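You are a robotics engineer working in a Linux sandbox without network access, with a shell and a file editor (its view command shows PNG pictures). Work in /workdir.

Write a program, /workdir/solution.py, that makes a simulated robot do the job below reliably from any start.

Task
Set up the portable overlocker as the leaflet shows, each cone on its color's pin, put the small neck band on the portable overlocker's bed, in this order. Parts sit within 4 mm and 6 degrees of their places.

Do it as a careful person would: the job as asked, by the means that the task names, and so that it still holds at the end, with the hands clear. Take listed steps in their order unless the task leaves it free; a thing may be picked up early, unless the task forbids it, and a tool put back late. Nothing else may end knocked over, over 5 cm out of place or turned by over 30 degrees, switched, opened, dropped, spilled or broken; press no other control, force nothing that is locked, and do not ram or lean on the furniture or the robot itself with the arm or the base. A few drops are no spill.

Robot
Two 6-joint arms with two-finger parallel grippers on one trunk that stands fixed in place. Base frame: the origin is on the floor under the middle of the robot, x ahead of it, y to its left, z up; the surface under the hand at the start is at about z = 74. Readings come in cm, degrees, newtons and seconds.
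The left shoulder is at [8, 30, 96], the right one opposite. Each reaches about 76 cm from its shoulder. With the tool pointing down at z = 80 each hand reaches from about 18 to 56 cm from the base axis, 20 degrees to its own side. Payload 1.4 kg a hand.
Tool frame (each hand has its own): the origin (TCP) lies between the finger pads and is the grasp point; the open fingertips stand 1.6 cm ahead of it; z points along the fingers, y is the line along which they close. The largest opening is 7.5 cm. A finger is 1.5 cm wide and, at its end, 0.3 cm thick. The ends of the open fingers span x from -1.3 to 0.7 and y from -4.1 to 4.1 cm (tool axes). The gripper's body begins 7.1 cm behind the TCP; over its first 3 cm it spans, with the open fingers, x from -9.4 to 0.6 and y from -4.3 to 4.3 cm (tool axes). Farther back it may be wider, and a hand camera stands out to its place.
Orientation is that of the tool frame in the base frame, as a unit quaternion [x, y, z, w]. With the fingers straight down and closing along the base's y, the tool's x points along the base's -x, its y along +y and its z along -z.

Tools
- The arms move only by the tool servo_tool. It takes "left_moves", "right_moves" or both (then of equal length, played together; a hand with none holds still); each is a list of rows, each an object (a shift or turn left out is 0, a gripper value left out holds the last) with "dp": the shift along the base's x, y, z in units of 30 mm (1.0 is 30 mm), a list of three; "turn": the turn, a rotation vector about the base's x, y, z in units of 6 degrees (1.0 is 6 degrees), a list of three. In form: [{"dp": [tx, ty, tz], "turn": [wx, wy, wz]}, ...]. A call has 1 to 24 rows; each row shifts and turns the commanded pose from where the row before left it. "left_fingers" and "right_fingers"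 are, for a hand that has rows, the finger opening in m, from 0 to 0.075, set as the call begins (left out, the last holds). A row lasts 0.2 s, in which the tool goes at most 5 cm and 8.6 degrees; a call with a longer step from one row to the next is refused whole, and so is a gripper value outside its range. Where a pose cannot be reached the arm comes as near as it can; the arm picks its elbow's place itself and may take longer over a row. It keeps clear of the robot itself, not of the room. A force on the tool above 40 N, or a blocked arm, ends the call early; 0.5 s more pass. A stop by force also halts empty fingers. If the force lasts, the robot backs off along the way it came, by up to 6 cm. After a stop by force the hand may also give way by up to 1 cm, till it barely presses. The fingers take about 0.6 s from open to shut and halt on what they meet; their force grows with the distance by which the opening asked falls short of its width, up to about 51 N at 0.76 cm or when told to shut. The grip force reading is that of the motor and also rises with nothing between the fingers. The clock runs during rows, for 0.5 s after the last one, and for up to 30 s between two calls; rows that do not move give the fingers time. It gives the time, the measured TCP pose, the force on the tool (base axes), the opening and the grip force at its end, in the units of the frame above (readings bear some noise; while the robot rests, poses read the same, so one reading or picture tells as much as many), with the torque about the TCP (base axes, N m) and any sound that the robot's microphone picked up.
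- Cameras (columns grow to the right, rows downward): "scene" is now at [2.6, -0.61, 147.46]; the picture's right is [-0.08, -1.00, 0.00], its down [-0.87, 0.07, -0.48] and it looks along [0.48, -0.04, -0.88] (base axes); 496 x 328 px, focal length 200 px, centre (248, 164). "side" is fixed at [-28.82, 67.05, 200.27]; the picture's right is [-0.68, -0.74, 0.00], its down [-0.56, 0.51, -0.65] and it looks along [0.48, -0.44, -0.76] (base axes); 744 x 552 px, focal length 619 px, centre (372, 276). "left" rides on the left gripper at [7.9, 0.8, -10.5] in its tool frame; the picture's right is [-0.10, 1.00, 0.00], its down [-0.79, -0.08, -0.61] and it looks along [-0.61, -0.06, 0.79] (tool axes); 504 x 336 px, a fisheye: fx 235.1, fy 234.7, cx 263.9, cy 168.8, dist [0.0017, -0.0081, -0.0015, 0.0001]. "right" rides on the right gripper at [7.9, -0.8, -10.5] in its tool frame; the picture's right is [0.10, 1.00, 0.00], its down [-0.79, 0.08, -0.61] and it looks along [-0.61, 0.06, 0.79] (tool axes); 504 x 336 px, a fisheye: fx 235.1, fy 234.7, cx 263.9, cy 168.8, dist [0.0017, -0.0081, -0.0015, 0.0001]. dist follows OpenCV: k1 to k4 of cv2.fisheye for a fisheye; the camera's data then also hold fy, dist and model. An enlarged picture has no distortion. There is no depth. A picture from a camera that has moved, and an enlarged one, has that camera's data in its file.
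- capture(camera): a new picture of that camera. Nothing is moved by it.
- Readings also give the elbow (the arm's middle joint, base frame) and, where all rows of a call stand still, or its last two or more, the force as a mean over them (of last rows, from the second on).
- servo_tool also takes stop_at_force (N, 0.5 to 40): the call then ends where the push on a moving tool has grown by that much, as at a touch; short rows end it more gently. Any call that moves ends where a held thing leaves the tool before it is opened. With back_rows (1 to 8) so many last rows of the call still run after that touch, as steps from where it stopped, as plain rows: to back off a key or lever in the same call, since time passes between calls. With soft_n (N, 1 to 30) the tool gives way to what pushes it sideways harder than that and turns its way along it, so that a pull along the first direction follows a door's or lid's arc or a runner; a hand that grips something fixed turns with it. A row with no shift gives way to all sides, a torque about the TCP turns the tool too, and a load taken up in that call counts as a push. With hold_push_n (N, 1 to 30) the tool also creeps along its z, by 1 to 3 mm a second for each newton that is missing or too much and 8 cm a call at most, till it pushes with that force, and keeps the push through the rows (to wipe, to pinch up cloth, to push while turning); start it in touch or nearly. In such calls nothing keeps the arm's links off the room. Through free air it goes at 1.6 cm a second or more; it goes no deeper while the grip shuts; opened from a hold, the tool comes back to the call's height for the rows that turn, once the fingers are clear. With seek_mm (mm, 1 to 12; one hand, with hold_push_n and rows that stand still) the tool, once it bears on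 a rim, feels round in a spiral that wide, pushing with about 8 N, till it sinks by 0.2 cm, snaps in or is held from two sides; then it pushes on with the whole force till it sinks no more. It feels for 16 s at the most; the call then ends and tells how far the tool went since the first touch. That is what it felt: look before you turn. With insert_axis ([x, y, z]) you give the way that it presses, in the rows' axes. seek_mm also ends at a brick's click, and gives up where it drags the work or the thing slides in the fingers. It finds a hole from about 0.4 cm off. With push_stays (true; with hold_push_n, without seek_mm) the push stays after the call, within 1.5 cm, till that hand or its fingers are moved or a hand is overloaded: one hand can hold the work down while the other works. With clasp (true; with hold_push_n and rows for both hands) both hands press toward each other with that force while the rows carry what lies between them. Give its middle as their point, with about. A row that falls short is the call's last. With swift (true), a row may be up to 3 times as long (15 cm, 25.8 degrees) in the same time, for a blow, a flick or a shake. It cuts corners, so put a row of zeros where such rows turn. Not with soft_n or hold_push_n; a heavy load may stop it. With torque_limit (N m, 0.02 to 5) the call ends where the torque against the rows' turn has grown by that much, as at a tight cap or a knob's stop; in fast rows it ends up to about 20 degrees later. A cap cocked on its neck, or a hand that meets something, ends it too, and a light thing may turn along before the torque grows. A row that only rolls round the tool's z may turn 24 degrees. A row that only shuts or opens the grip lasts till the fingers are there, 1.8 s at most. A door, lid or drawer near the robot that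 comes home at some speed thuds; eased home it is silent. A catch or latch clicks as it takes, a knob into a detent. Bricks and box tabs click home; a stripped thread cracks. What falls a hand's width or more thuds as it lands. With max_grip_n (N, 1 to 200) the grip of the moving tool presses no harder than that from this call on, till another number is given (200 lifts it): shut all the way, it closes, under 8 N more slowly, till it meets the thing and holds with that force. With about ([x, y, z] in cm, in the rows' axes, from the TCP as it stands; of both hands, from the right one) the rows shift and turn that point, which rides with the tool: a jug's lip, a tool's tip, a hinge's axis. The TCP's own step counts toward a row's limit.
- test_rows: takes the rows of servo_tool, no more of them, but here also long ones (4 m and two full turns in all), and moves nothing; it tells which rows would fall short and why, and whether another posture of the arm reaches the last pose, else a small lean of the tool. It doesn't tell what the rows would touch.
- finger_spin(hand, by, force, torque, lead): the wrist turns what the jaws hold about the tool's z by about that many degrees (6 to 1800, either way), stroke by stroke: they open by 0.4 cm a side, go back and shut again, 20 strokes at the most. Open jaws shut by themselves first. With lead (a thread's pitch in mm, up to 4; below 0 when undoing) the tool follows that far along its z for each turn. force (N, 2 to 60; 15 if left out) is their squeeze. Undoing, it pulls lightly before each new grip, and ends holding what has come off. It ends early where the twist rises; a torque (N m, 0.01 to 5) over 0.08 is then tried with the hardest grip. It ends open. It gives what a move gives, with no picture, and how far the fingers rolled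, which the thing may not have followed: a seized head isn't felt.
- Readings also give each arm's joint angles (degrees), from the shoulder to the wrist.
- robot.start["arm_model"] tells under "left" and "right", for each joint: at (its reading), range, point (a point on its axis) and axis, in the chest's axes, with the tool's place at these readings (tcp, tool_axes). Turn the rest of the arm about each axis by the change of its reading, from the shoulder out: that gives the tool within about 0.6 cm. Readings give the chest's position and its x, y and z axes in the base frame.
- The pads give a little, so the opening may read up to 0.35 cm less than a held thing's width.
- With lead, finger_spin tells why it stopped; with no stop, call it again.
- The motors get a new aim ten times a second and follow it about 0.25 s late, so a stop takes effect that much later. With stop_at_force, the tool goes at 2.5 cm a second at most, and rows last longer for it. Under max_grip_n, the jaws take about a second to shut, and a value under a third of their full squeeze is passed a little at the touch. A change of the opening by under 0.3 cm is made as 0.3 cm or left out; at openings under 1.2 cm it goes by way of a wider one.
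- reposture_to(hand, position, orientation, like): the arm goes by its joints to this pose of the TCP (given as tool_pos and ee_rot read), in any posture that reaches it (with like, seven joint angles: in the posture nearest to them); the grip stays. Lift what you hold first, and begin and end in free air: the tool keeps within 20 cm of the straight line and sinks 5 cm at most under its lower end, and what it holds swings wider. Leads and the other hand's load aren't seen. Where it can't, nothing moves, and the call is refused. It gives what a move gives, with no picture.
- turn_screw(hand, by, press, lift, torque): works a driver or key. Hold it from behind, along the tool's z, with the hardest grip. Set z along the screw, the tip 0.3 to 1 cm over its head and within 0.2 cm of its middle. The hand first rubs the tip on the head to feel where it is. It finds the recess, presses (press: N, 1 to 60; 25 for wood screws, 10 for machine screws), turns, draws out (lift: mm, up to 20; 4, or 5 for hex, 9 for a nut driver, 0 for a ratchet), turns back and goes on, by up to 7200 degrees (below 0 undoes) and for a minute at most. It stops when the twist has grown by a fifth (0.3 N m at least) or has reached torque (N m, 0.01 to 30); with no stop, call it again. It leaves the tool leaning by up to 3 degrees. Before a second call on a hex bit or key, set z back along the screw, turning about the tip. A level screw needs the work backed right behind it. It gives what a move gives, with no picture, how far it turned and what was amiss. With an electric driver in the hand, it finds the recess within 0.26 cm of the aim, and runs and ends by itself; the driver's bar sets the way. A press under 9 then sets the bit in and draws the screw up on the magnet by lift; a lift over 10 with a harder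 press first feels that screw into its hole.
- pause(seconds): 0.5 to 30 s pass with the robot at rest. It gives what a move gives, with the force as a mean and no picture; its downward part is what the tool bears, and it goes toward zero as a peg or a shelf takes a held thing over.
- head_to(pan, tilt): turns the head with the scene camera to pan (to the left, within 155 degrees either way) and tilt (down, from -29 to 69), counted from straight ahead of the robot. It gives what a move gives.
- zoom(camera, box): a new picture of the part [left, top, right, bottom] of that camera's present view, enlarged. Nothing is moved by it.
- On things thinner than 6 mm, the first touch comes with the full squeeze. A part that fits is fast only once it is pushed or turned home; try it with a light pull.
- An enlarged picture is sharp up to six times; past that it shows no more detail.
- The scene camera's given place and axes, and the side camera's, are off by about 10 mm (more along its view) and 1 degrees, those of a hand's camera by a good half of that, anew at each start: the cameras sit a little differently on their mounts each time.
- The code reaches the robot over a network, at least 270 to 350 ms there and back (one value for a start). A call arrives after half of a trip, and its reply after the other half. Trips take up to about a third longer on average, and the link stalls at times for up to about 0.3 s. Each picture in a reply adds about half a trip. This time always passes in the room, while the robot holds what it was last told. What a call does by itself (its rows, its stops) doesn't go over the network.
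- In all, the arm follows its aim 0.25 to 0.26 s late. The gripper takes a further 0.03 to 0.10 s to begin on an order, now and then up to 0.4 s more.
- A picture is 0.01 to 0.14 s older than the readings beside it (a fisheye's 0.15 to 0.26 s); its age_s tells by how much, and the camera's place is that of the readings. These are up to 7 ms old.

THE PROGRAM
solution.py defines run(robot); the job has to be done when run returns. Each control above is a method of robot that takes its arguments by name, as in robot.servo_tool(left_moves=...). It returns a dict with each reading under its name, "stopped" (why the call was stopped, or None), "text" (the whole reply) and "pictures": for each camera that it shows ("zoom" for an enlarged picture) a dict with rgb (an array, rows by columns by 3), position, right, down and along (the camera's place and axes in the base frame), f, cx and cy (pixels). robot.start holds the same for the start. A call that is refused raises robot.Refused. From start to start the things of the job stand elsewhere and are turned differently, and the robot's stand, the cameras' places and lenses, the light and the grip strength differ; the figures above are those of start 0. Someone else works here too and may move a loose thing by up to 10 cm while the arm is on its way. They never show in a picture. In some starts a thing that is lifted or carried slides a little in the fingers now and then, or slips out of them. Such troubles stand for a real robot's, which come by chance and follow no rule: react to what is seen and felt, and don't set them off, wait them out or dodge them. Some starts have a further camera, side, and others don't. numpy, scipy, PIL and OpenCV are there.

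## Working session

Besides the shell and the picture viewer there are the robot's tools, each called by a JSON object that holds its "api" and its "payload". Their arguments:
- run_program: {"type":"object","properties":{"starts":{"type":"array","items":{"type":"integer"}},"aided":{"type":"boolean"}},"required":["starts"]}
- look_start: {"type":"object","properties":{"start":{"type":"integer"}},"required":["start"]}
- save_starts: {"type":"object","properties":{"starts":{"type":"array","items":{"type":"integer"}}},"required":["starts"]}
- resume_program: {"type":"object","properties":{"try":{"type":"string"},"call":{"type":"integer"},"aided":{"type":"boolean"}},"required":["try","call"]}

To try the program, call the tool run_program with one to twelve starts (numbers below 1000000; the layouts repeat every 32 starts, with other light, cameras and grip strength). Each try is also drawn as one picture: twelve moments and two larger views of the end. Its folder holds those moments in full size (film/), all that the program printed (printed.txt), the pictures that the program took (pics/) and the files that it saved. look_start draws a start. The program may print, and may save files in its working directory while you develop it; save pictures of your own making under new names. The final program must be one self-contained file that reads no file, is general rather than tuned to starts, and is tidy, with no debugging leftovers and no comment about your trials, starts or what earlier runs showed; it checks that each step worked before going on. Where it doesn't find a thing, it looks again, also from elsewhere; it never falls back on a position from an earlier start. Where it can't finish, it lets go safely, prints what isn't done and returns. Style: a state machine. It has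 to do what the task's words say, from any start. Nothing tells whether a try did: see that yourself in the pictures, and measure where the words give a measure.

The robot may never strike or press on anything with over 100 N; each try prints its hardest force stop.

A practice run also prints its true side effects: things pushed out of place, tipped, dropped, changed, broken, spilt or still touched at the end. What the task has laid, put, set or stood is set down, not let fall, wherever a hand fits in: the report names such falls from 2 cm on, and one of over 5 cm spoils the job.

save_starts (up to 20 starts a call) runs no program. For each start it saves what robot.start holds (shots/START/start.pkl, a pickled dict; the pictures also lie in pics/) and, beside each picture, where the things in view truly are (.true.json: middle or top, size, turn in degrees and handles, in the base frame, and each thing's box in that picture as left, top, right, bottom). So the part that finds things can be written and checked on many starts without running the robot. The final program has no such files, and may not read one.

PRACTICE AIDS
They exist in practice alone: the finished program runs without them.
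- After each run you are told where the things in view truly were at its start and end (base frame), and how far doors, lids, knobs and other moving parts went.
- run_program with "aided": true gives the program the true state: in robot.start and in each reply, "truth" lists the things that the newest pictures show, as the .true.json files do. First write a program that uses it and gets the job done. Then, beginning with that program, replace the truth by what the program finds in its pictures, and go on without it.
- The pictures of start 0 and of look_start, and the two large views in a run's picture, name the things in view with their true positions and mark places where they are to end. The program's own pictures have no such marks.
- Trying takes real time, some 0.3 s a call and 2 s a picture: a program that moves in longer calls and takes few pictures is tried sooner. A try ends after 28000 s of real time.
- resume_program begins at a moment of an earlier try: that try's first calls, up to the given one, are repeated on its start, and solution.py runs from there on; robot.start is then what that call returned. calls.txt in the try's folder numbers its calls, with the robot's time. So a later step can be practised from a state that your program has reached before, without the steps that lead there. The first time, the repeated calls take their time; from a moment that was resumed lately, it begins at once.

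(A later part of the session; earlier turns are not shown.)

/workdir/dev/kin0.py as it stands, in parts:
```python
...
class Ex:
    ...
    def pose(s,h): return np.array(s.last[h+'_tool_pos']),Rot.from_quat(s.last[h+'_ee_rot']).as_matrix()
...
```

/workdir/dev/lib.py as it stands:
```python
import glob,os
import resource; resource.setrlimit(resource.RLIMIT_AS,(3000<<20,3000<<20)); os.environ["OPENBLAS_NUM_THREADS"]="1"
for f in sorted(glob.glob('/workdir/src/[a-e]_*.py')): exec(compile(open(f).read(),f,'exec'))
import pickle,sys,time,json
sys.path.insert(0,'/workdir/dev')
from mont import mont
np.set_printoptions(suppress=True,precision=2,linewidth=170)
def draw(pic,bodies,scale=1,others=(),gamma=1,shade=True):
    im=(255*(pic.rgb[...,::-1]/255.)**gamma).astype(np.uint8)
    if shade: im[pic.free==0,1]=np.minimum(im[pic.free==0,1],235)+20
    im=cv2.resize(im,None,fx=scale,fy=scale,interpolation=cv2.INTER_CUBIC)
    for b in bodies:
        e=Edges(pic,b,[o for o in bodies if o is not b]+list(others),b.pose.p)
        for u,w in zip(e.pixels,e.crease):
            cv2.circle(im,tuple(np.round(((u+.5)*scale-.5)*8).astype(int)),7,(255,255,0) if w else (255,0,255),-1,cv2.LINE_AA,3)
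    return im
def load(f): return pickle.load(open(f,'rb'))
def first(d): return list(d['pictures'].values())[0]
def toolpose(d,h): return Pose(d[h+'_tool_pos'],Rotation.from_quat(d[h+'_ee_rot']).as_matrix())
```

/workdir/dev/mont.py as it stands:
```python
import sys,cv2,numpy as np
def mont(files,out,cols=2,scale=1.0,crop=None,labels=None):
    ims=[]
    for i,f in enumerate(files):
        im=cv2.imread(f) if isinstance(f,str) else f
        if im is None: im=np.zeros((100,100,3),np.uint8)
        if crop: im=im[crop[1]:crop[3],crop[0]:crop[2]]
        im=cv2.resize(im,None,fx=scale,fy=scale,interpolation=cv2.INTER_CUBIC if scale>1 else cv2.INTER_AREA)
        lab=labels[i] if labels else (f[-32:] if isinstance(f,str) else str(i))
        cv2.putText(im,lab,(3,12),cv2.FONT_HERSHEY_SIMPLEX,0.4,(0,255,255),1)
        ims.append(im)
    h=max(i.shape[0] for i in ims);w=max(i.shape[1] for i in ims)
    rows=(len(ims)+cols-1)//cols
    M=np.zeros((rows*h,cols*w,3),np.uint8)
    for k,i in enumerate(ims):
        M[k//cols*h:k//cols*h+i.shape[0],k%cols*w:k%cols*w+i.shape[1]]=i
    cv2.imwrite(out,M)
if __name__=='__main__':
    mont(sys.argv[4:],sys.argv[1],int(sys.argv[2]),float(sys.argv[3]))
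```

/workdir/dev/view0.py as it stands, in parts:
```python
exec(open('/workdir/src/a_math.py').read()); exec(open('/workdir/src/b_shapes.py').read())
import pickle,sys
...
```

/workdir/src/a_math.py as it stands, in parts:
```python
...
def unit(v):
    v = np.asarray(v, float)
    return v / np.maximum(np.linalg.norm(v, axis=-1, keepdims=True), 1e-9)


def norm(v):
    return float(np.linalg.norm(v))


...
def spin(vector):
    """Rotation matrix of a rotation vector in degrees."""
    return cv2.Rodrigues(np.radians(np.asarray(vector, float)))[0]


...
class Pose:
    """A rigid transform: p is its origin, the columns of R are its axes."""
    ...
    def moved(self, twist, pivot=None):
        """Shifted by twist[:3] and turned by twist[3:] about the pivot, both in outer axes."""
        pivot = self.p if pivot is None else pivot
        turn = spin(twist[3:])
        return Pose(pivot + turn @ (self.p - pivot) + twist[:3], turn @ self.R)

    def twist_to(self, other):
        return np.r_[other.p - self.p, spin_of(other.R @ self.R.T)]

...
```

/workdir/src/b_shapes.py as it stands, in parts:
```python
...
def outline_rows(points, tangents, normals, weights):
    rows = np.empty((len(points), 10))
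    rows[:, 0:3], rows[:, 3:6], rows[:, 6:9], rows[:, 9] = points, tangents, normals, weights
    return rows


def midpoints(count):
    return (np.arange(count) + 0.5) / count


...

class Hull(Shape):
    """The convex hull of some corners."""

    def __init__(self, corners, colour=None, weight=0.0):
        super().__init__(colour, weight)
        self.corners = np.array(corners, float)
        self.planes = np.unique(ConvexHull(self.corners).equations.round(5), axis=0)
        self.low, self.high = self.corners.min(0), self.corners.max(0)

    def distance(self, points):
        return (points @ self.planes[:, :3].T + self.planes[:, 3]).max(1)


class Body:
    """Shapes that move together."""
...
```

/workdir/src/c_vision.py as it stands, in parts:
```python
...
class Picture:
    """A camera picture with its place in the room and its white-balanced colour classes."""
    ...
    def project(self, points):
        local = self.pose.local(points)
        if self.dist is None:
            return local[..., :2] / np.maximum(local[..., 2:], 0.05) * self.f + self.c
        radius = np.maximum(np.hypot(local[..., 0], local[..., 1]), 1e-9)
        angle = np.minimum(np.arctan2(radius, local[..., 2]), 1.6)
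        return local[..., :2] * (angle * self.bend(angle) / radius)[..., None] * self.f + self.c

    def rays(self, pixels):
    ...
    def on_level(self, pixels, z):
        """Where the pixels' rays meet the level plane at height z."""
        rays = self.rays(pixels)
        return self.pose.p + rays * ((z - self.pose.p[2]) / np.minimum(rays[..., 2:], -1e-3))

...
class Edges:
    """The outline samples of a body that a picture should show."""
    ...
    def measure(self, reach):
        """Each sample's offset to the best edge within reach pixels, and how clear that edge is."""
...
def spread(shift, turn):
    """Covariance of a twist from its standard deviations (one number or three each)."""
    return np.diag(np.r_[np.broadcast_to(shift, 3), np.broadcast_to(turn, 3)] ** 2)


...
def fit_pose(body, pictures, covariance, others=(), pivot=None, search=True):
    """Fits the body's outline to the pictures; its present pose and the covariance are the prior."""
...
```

View /workdir/tmp/m1.png

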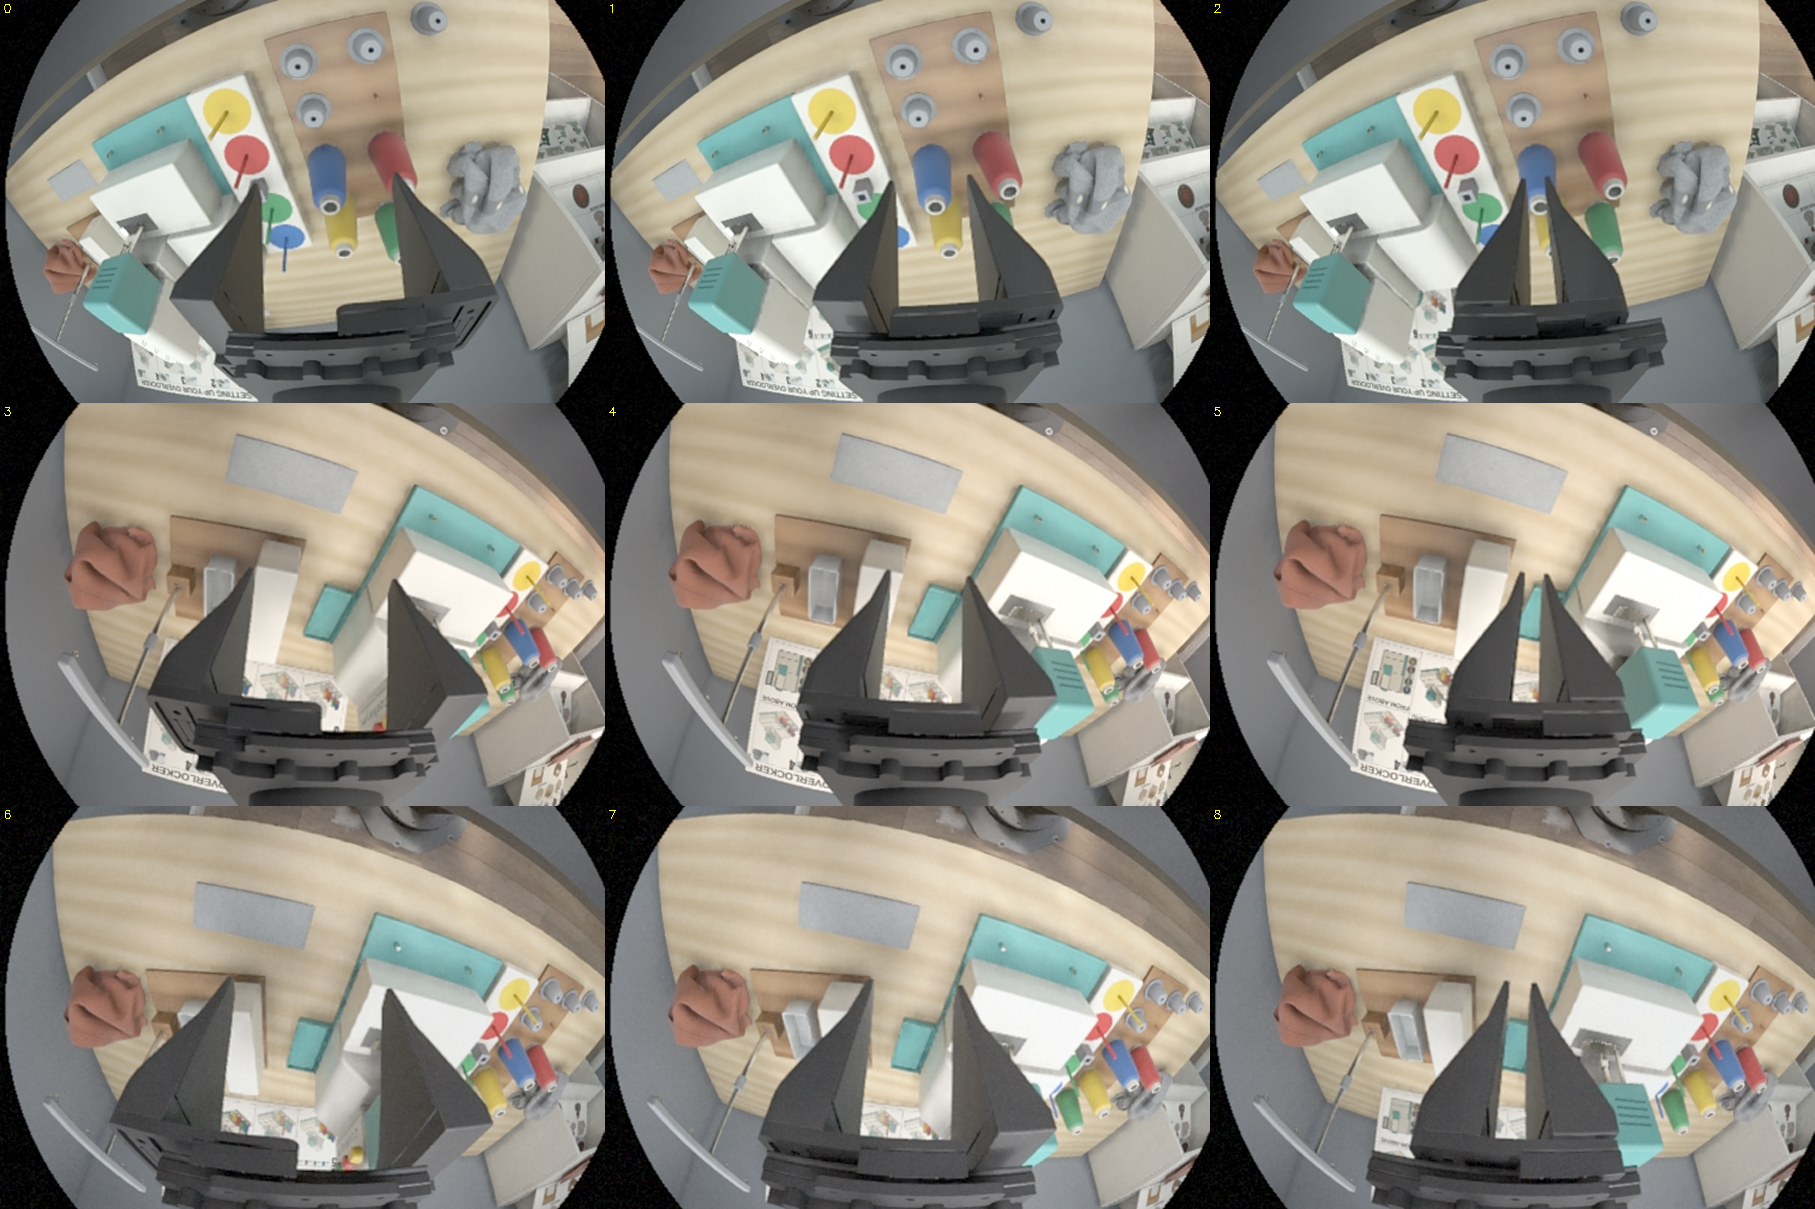

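```bash
cd /workdir && cat >> src/b_shapes.py <<'E'
E
python - <<'E'
s=open('/workdir/src/b_shapes.py').read()
s=s.replace('''class Hull(Shape):''','''class Wire(Shape):
    """A line of outline whose outer side is known."""

    def __init__(self, corners, outward, colour, weight=1.0, step=0.25):
        super().__init__(colour, weight, solid=False)
        corners = np.array(corners, float)
        self.rows = np.vstack([
            outline_rows(a + np.outer(midpoints(max(int(round(norm(b - a) / step)), 1)), b - a), unit(b - a), outward, weight)
            for a, b in zip(corners, corners[1:])])

    def outline(self, eye):
        return self.rows.copy()


class Hull(Shape):''')
open('/workdir/src/b_shapes.py','w').write(s)
E
cat > dev/fing1.py <<'E'
exec(open('/workdir/dev/lib.py').read())
from scipy.optimize import least_squares
MOUNT={'left':Pose((7.93,.79,-10.46),spin((-28.45,-31.35,91.75))),'right':Pose((7.93,-.77,-10.46),spin((-30.58,-27.7,81.08)))}
ZO=np.array([1.45,.5,-.5,-1.5,-2.5,-3.5,-4.5]); ZI=np.array([1.2,0,-1.5,-3,-4])
x0=np.r_[np.interp(-ZO,[-1.6,1.5,4,6],[.25,.8,1.8,2.7]),np.interp(-ZI,[-1.6,1.5,4,6],[-.5,-2.4,-4.8,-8.6])]
def rows(x,op):
    out=[]
    for s in(1,-1):
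        for Zs,f,n in((ZO,lambda i:(.6,s*(op/2+x[i]),ZO[i]),s*Y),(ZI,lambda i:(x[len(ZO)+i],s*op/2,ZI[i]),-s*Y)):
            for i in range(len(Zs)-1):
                a,b=np.array(f(i)),np.array(f(i+1)); out.append(outline_rows(a+np.outer(midpoints(4),b-a),unit(b-a),n,1.0))
        out.append(outline_rows(np.array([(.6,s*(op/2+.15),1.6)]),Y,Z,3.0))
    return np.vstack(out)
class W(Shape):
    def __init__(s,r): super().__init__('dark',1,False); s.r=r
    def outline(s,eye): return s.r.copy()
D=[]
for st in(0,3,8,9,10,13):
    F=[d for d in load(f'runs/005_start{st}/log.pkl') if d['tag']=='fing']
    for h,G in(('left',F[:3]),('right',F[4:7])):
        P=[]
        for d in G:
            p=Picture(first(d),[200]*3); p.pose=MOUNT[h]; P.append((p,d[h+'_opening']))
        D.append((st,h,P))
tw=np.zeros((len(D),6)); x=x0.copy()
for k,(st,h,P) in enumerate(D):
    p,op=P[1]; f=fit_pose(Body('f',[W(rows(x,op))]),[p],spread(.5,.4),pivot=MOUNT[h].p)
    tw[k]=MOUNT[h].twist_to(f.pose.inv()@MOUNT[h])
for reach in(6,4,3,2,2):
    M=[]
    for k,(st,h,P) in enumerate(D):
        for p,op in P:
            p.pose=MOUNT[h].moved(tw[k]); e=Edges(p,Body('f',[W(rows(x,op))]),[],np.zeros(3)); o,c=e.measure(reach)
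            M.append((k,p,op,e.index,e.pixels+o[:,None]*e.normals,e.normals,np.sqrt(c*e.weights)))
    def res(v):
        x=v[:len(x0)]; tw=v[len(x0):].reshape(-1,6); r=[(tw/[.5,.5,.5,.4,.4,.4]).ravel()*.5]
        for k,p,op,i,u,n,w in M:
            p.pose=MOUNT[D[k][1]].moved(tw[k]); r.append(((p.project(rows(x,op)[i,:3])-u)*n).sum(1)*w)
        return np.concatenate(r)
    r=least_squares(res,np.r_[x,tw.ravel()],loss='soft_l1',f_scale=.5,max_nfev=6); x=r.x[:len(x0)]; tw=r.x[len(x0):].reshape(-1,6)
    print(reach,np.median(abs(r.fun)),r.fun.std(),x)
print(tw,tw.mean(0),tw.std(0))
pickle.dump({(st,h):t for (st,h,P),t in zip(D,tw)},open('tmp/mount.pkl','wb'))
ims=[]
for k in(0,3,6,9):
    st,h,P=D[k]
    for p,op in P[::2]:
        p.pose=MOUNT[h].moved(tw[k]); ims.append(draw(p,[Body('f',[W(rows(x,op))])],3,gamma=.6)[380:800,400:1250])
mont(ims,'tmp/m1.png',2,1)
E
time timeout 550 python dev/fing1.py
```

```text
6 0.20205046400862026 0.7979559281207604 [ 0.3   0.49  0.65  0.88  1.34  1.74  2.16 -0.69 -1.71 -2.75 -3.65 -4.54]
4 0.17006093678345885 0.6501580548839497 [ 0.3   0.48  0.64  0.89  1.33  1.73  2.15 -0.79 -1.82 -2.74 -3.63 -4.48]
3 0.1548989610042294 0.5474196385023272 [ 0.3   0.48  0.64  0.89  1.33  1.74  2.16 -0.8  -1.81 -2.74 -3.61 -4.49]
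2 0.13682887936549198 0.39504716458452593 [ 0.3   0.48  0.64  0.9   1.33  1.74  2.16 -0.79 -1.82 -2.73 -3.64 -4.52]
2 0.13656851894508154 0.3902620914545095 [ 0.3   0.48  0.64  0.9   1.33  1.74  2.16 -0.79 -1.82 -2.73 -3.66 -4.52]
[[ 0.86 -0.41 -0.91  0.16  0.38 -0.03]
 [ 0.31 -0.39 -0.76 -0.23  0.08  0.35]
 [-0.43  0.14  0.7  -0.28  0.12 -0.48]
 [-0.15  0.34  0.66 -0.25  0.08  0.31]
 [ 0.26 -0.13  0.13 -0.13  0.26  0.52]
 [-0.68 -0.3   0.07 -0.42 -0.18 -0.47]
 [-0.34 -0.07 -0.26  0.04  0.06 -0.07]
 [-0.06  0.56  0.16  0.6   0.87 -0.51]
 [-0.02 -0.2   0.15 -0.06  0.64  0.53]
 [-0.23 -0.15  0.04  0.03  0.42 -0.56]
 [ 0.35  0.44  0.08  0.33  0.13  0.51]
 [ 0.87 -0.71 -0.59 -0.22 -0.4  -0.32]] [ 0.06 -0.07 -0.04 -0.03  0.21 -0.02] [0.46 0.36 0.48 0.28 0.33 0.42]
real	0m19.475s
user	0m19.255s
sys	0m0.220s
```

View /workdir/tmp/m1.png

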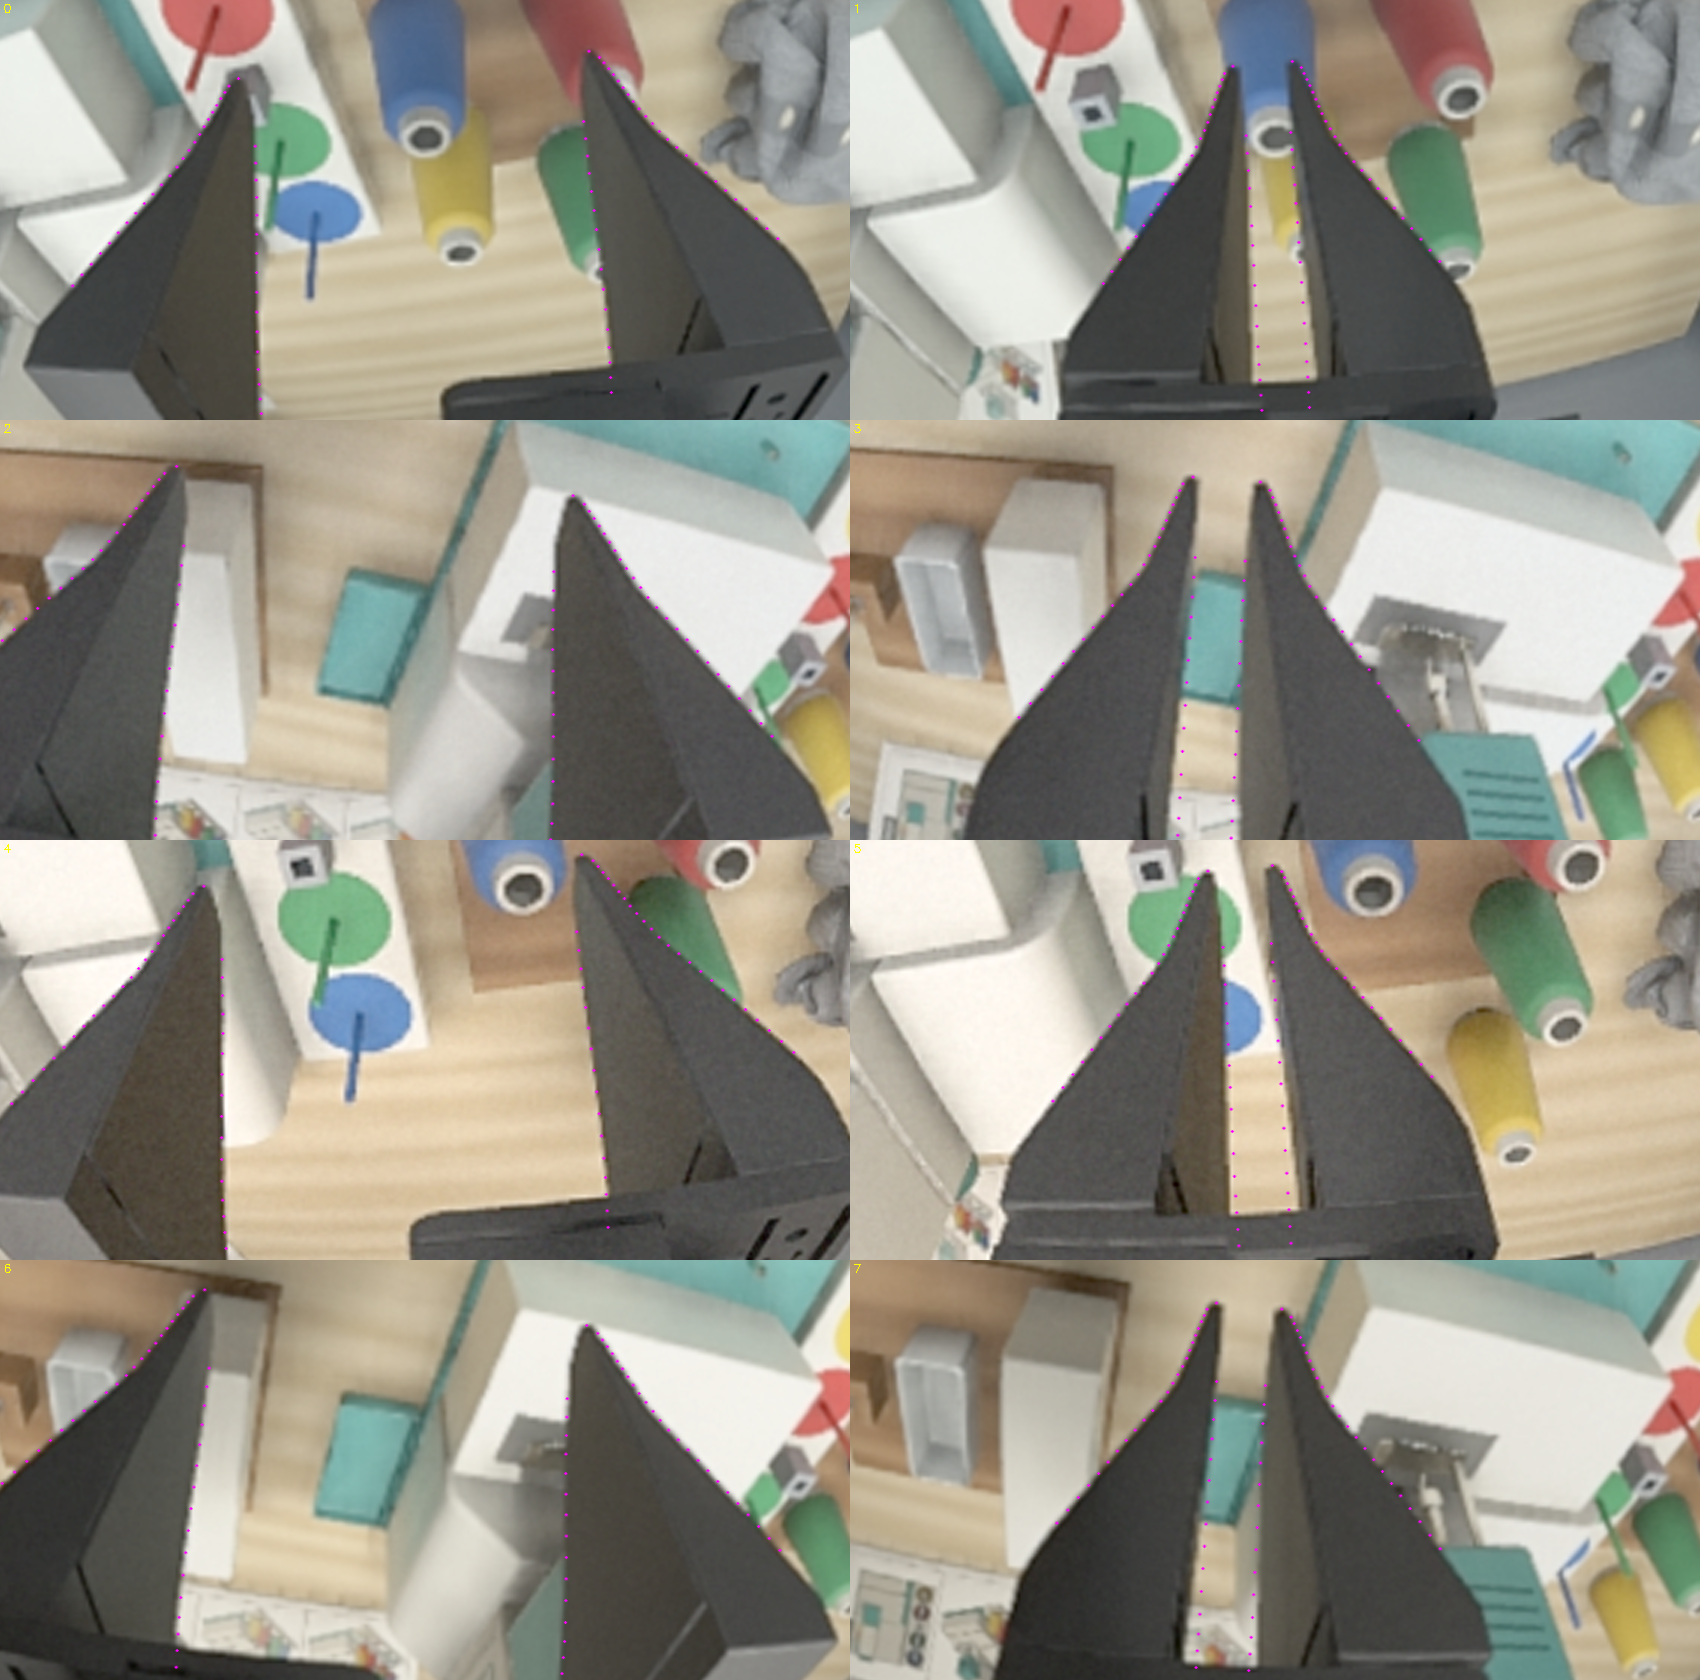

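```bash
cd /workdir && python - <<'E'
s=open('dev/fing1.py').read()
s=s.replace("[-.5,-2.4,-4.8,-8.6])]","[-.5,-2.4,-4.8,-8.6]),0.02,.05,.1,.15,.2]")
s=s.replace("(x[len(ZO)+i],s*op/2,ZI[i])","(x[len(ZO)+i],s*(op/2+x[len(ZO)+5+i]),ZI[i])")
s=s.replace("ZO=np.array([1.45,.5,-.5,-1.5,-2.5,-3.5,-4.5])","ZO=np.array([1.45,-1.3,-4.5])")
open('dev/fing1.py','w').write(s)
E
time timeout 550 python dev/fing1.py
```

```text
6 0.2480195184026624 0.6528863054237882 [ 0.3   0.81  2.15 -0.41 -1.51 -3.13 -4.42 -5.19 -0.03 -0.    0.07  0.18  0.23]
4 0.14394178911560512 0.4143769547336345 [ 0.3   0.81  2.15 -0.7  -1.93 -3.29 -4.61 -5.55 -0.    0.02  0.11  0.2   0.27]
3 0.12551011261109904 0.34553214419876793 [ 0.3   0.81  2.15 -0.74 -1.89 -3.28 -4.63 -5.64 -0.    0.02  0.11  0.2   0.29]
2 0.11512261616132988 0.2876567793499766 [ 0.3   0.81  2.15 -0.75 -1.89 -3.29 -4.62 -5.68 -0.    0.02  0.12  0.2   0.3 ]
2 0.11712106672364861 0.2798924977813971 [ 0.3   0.81  2.15 -0.76 -1.88 -3.3  -4.63 -5.67 -0.    0.02  0.12  0.2   0.29]
[[ 0.86 -0.42 -0.99  0.11  0.54 -0.09]
 [ 0.28 -0.36 -0.82 -0.11  0.27  0.4 ]
 [-0.45  0.11  0.65 -0.39  0.32 -0.61]
 [-0.17  0.35  0.6  -0.18  0.26  0.32]
 [ 0.26 -0.17  0.08 -0.21  0.4   0.3 ]
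 [-0.7  -0.28  0.02 -0.3   0.02 -0.44]
 [-0.36 -0.1  -0.31 -0.05  0.22 -0.15]
 [-0.08  0.56  0.1   0.63  1.08 -0.53]
 [-0.04 -0.22  0.11 -0.07  0.8   0.42]
 [-0.24 -0.12 -0.02  0.14  0.54 -0.47]
 [ 0.36  0.38 -0.01  0.17  0.34  0.24]
 [ 0.86 -0.67 -0.68 -0.09 -0.15 -0.16]] [ 0.05 -0.08 -0.11 -0.03  0.39 -0.06] [0.47 0.35 0.49 0.26 0.32 0.37]
real	0m13.343s
user	0m13.178s
sys	0m0.172s
```

```bash
cd /workdir
cat > tmp/t.py <<'E'
exec(open('/workdir/dev/lib.py').read())
L=load('runs/004_start0/log.pkl')
a=first(L[7]);b=first(L[19])
def grid(d,s):
    im=cv2.resize((255*(d['rgb'][...,::-1]/255.)**.55).astype(np.uint8),None,fx=s,fy=s,interpolation=cv2.INTER_CUBIC)
    p=Picture(d,[200]*3)
    def line(A,B,c):
        u=p.project(np.linspace(A,B,30)); cv2.polylines(im,[((u+.5)*s).astype(np.int32)],False,c,1)
    for x in(0,10,15,20): line([x,-50,89],[x,50,89],(0,255,255))
    for y in(-40,40): line([-20,y,89],[20,y,89],(0,255,255))
    for x in(20,65,80): line([x,-70,74],[x,70,74],(255,0,255))
    for y in(-60,60): line([20,y,74],[80,y,74],(255,0,255))
    return im
mont([grid(a,2.2),grid(b,1.4)],'tmp/m1.png',2)
E
timeout 100 python tmp/t.py
```

```text
(no output)
```

View /workdir/tmp/m1.png

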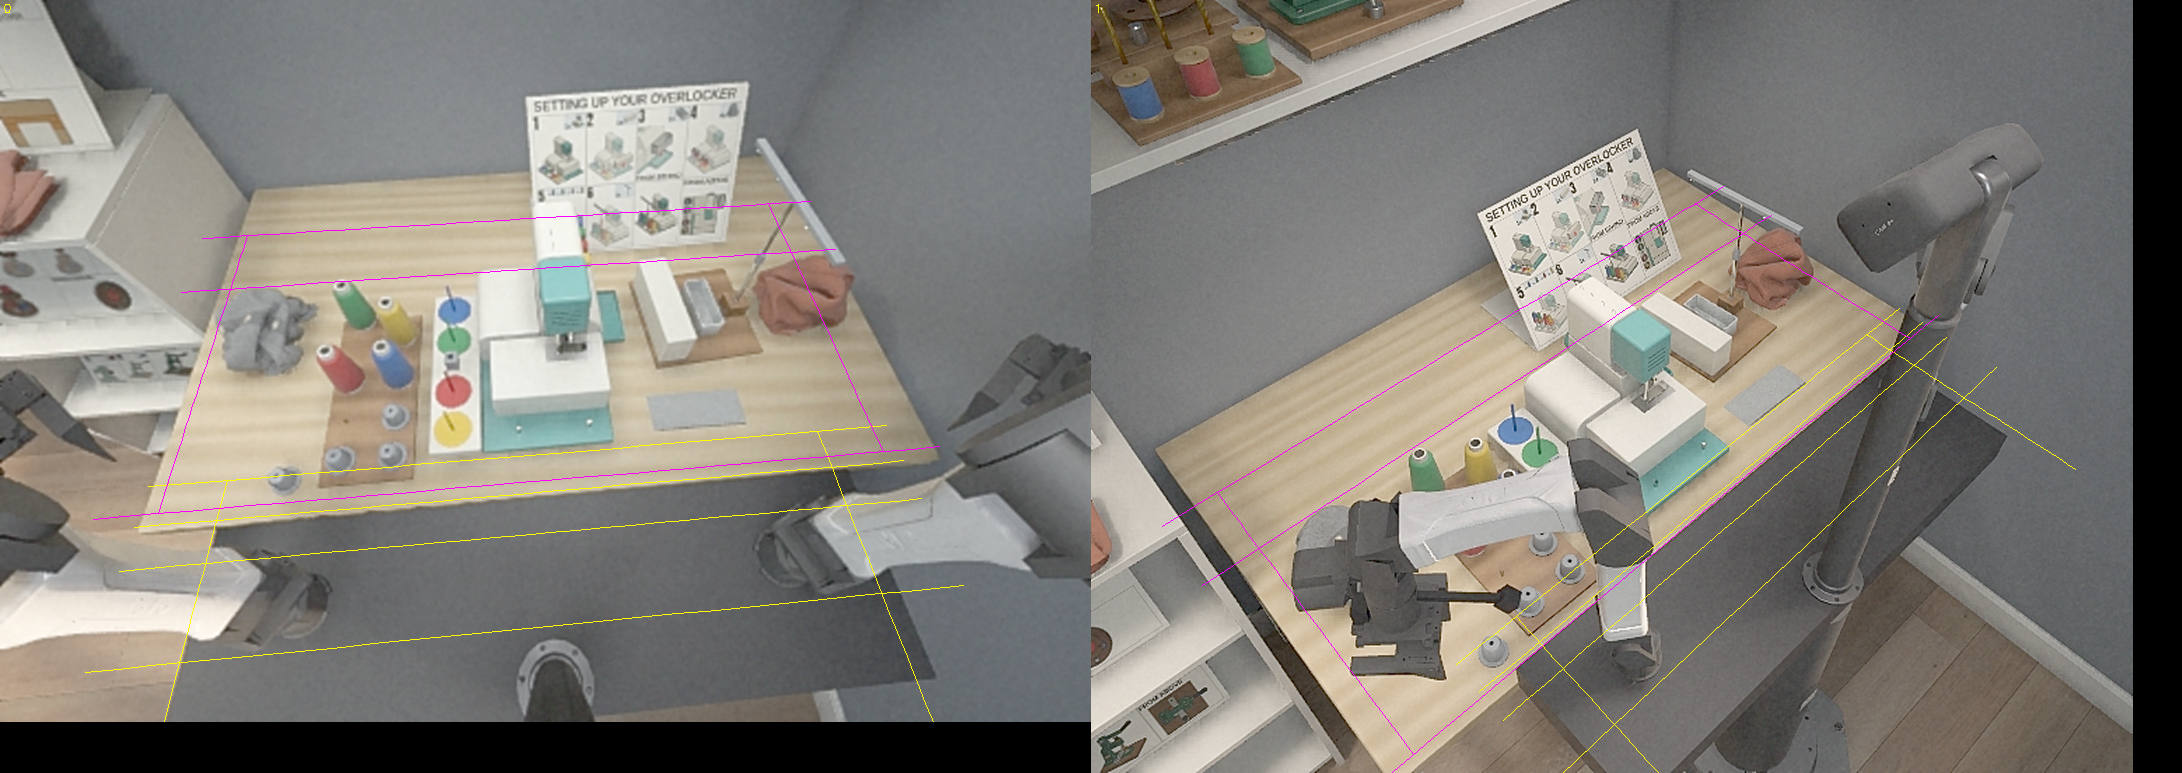

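```bash
cd /workdir && cat > tmp/t.py <<'E'
exec(open('/workdir/dev/lib.py').read())
L=load('runs/004_start0/log.pkl')
a=Picture(first(L[7]),[200]*3);b=Picture(first(L[19]),[200]*3)
def tri(u,v):
    u=np.array(u)/2.2; v=(np.array(v)-[1091,0])/1.4
    r,s=a.rays(u),b.rays(v); t=np.linalg.lstsq(np.c_[r,-s],b.pose.p-a.pose.p,rcond=None)[0]
    return a.pose.p+t[0]*r,b.pose.p+t[1]*s
print('rear right',tri((933,678),(2005,437)))
print('pole base',tri((555,678),(1833,581)))
print('leaflet TL',tri((527,97),(1478,213)),'TR',tri((748,82),(1637,129)),'BR',tri((726,243),(1682,262)))
print('table FL',tri((256,189),(1157,449)))
print(b.on_level(np.array([[(1517-1091)/1.4,675/1.4]]),89),b.on_level(np.array([[(1517-1091)/1.4,675/1.4]]),85))
print(a.on_level(np.array([[140,530],[937,460],[760,170]])/2.2,74))
ims=[]
for st in(12,22,4,14,16,25,28,17,27):
    d=load(f'shots/{st}/start.pkl'); ims.append(d['pictures']['scene']['rgb'][...,::-1].copy())
mont(ims,'tmp/m1.png',3,1.3,labels=[str(s) for s in (12,22,4,14,16,25,28,17,27)])
E
timeout 100 python tmp/t.py
```

```text
rear right (array([ -9.28, -45.34,  84.23]), array([ -8.09, -43.47,  82.68]))
pole base (array([-5.84, -1.18, 81.92]), array([-4.92, -0.64, 81.8 ]))
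leaflet TL (array([85.72, -4.34, 98.3 ]), array([85.32, -3.96, 97.59])) TR (array([ 85.21, -46.32,  99.35]), array([ 84.96, -45.28,  97.91])) BR (array([ 75.61, -51.61,  66.06]), array([ 74.47, -50.97,  64.64]))
table FL (array([98.6 , 63.7 , 71.15]), array([98.76, 63.64, 71.31]))
[[13.32 45.04 89.  ]] [[14.84 44.25 85.  ]]
[[ 17.52  61.81  74.  ]
 [ 17.66 -68.45  74.  ]
 [ 91.42 -61.82  74.  ]]
```

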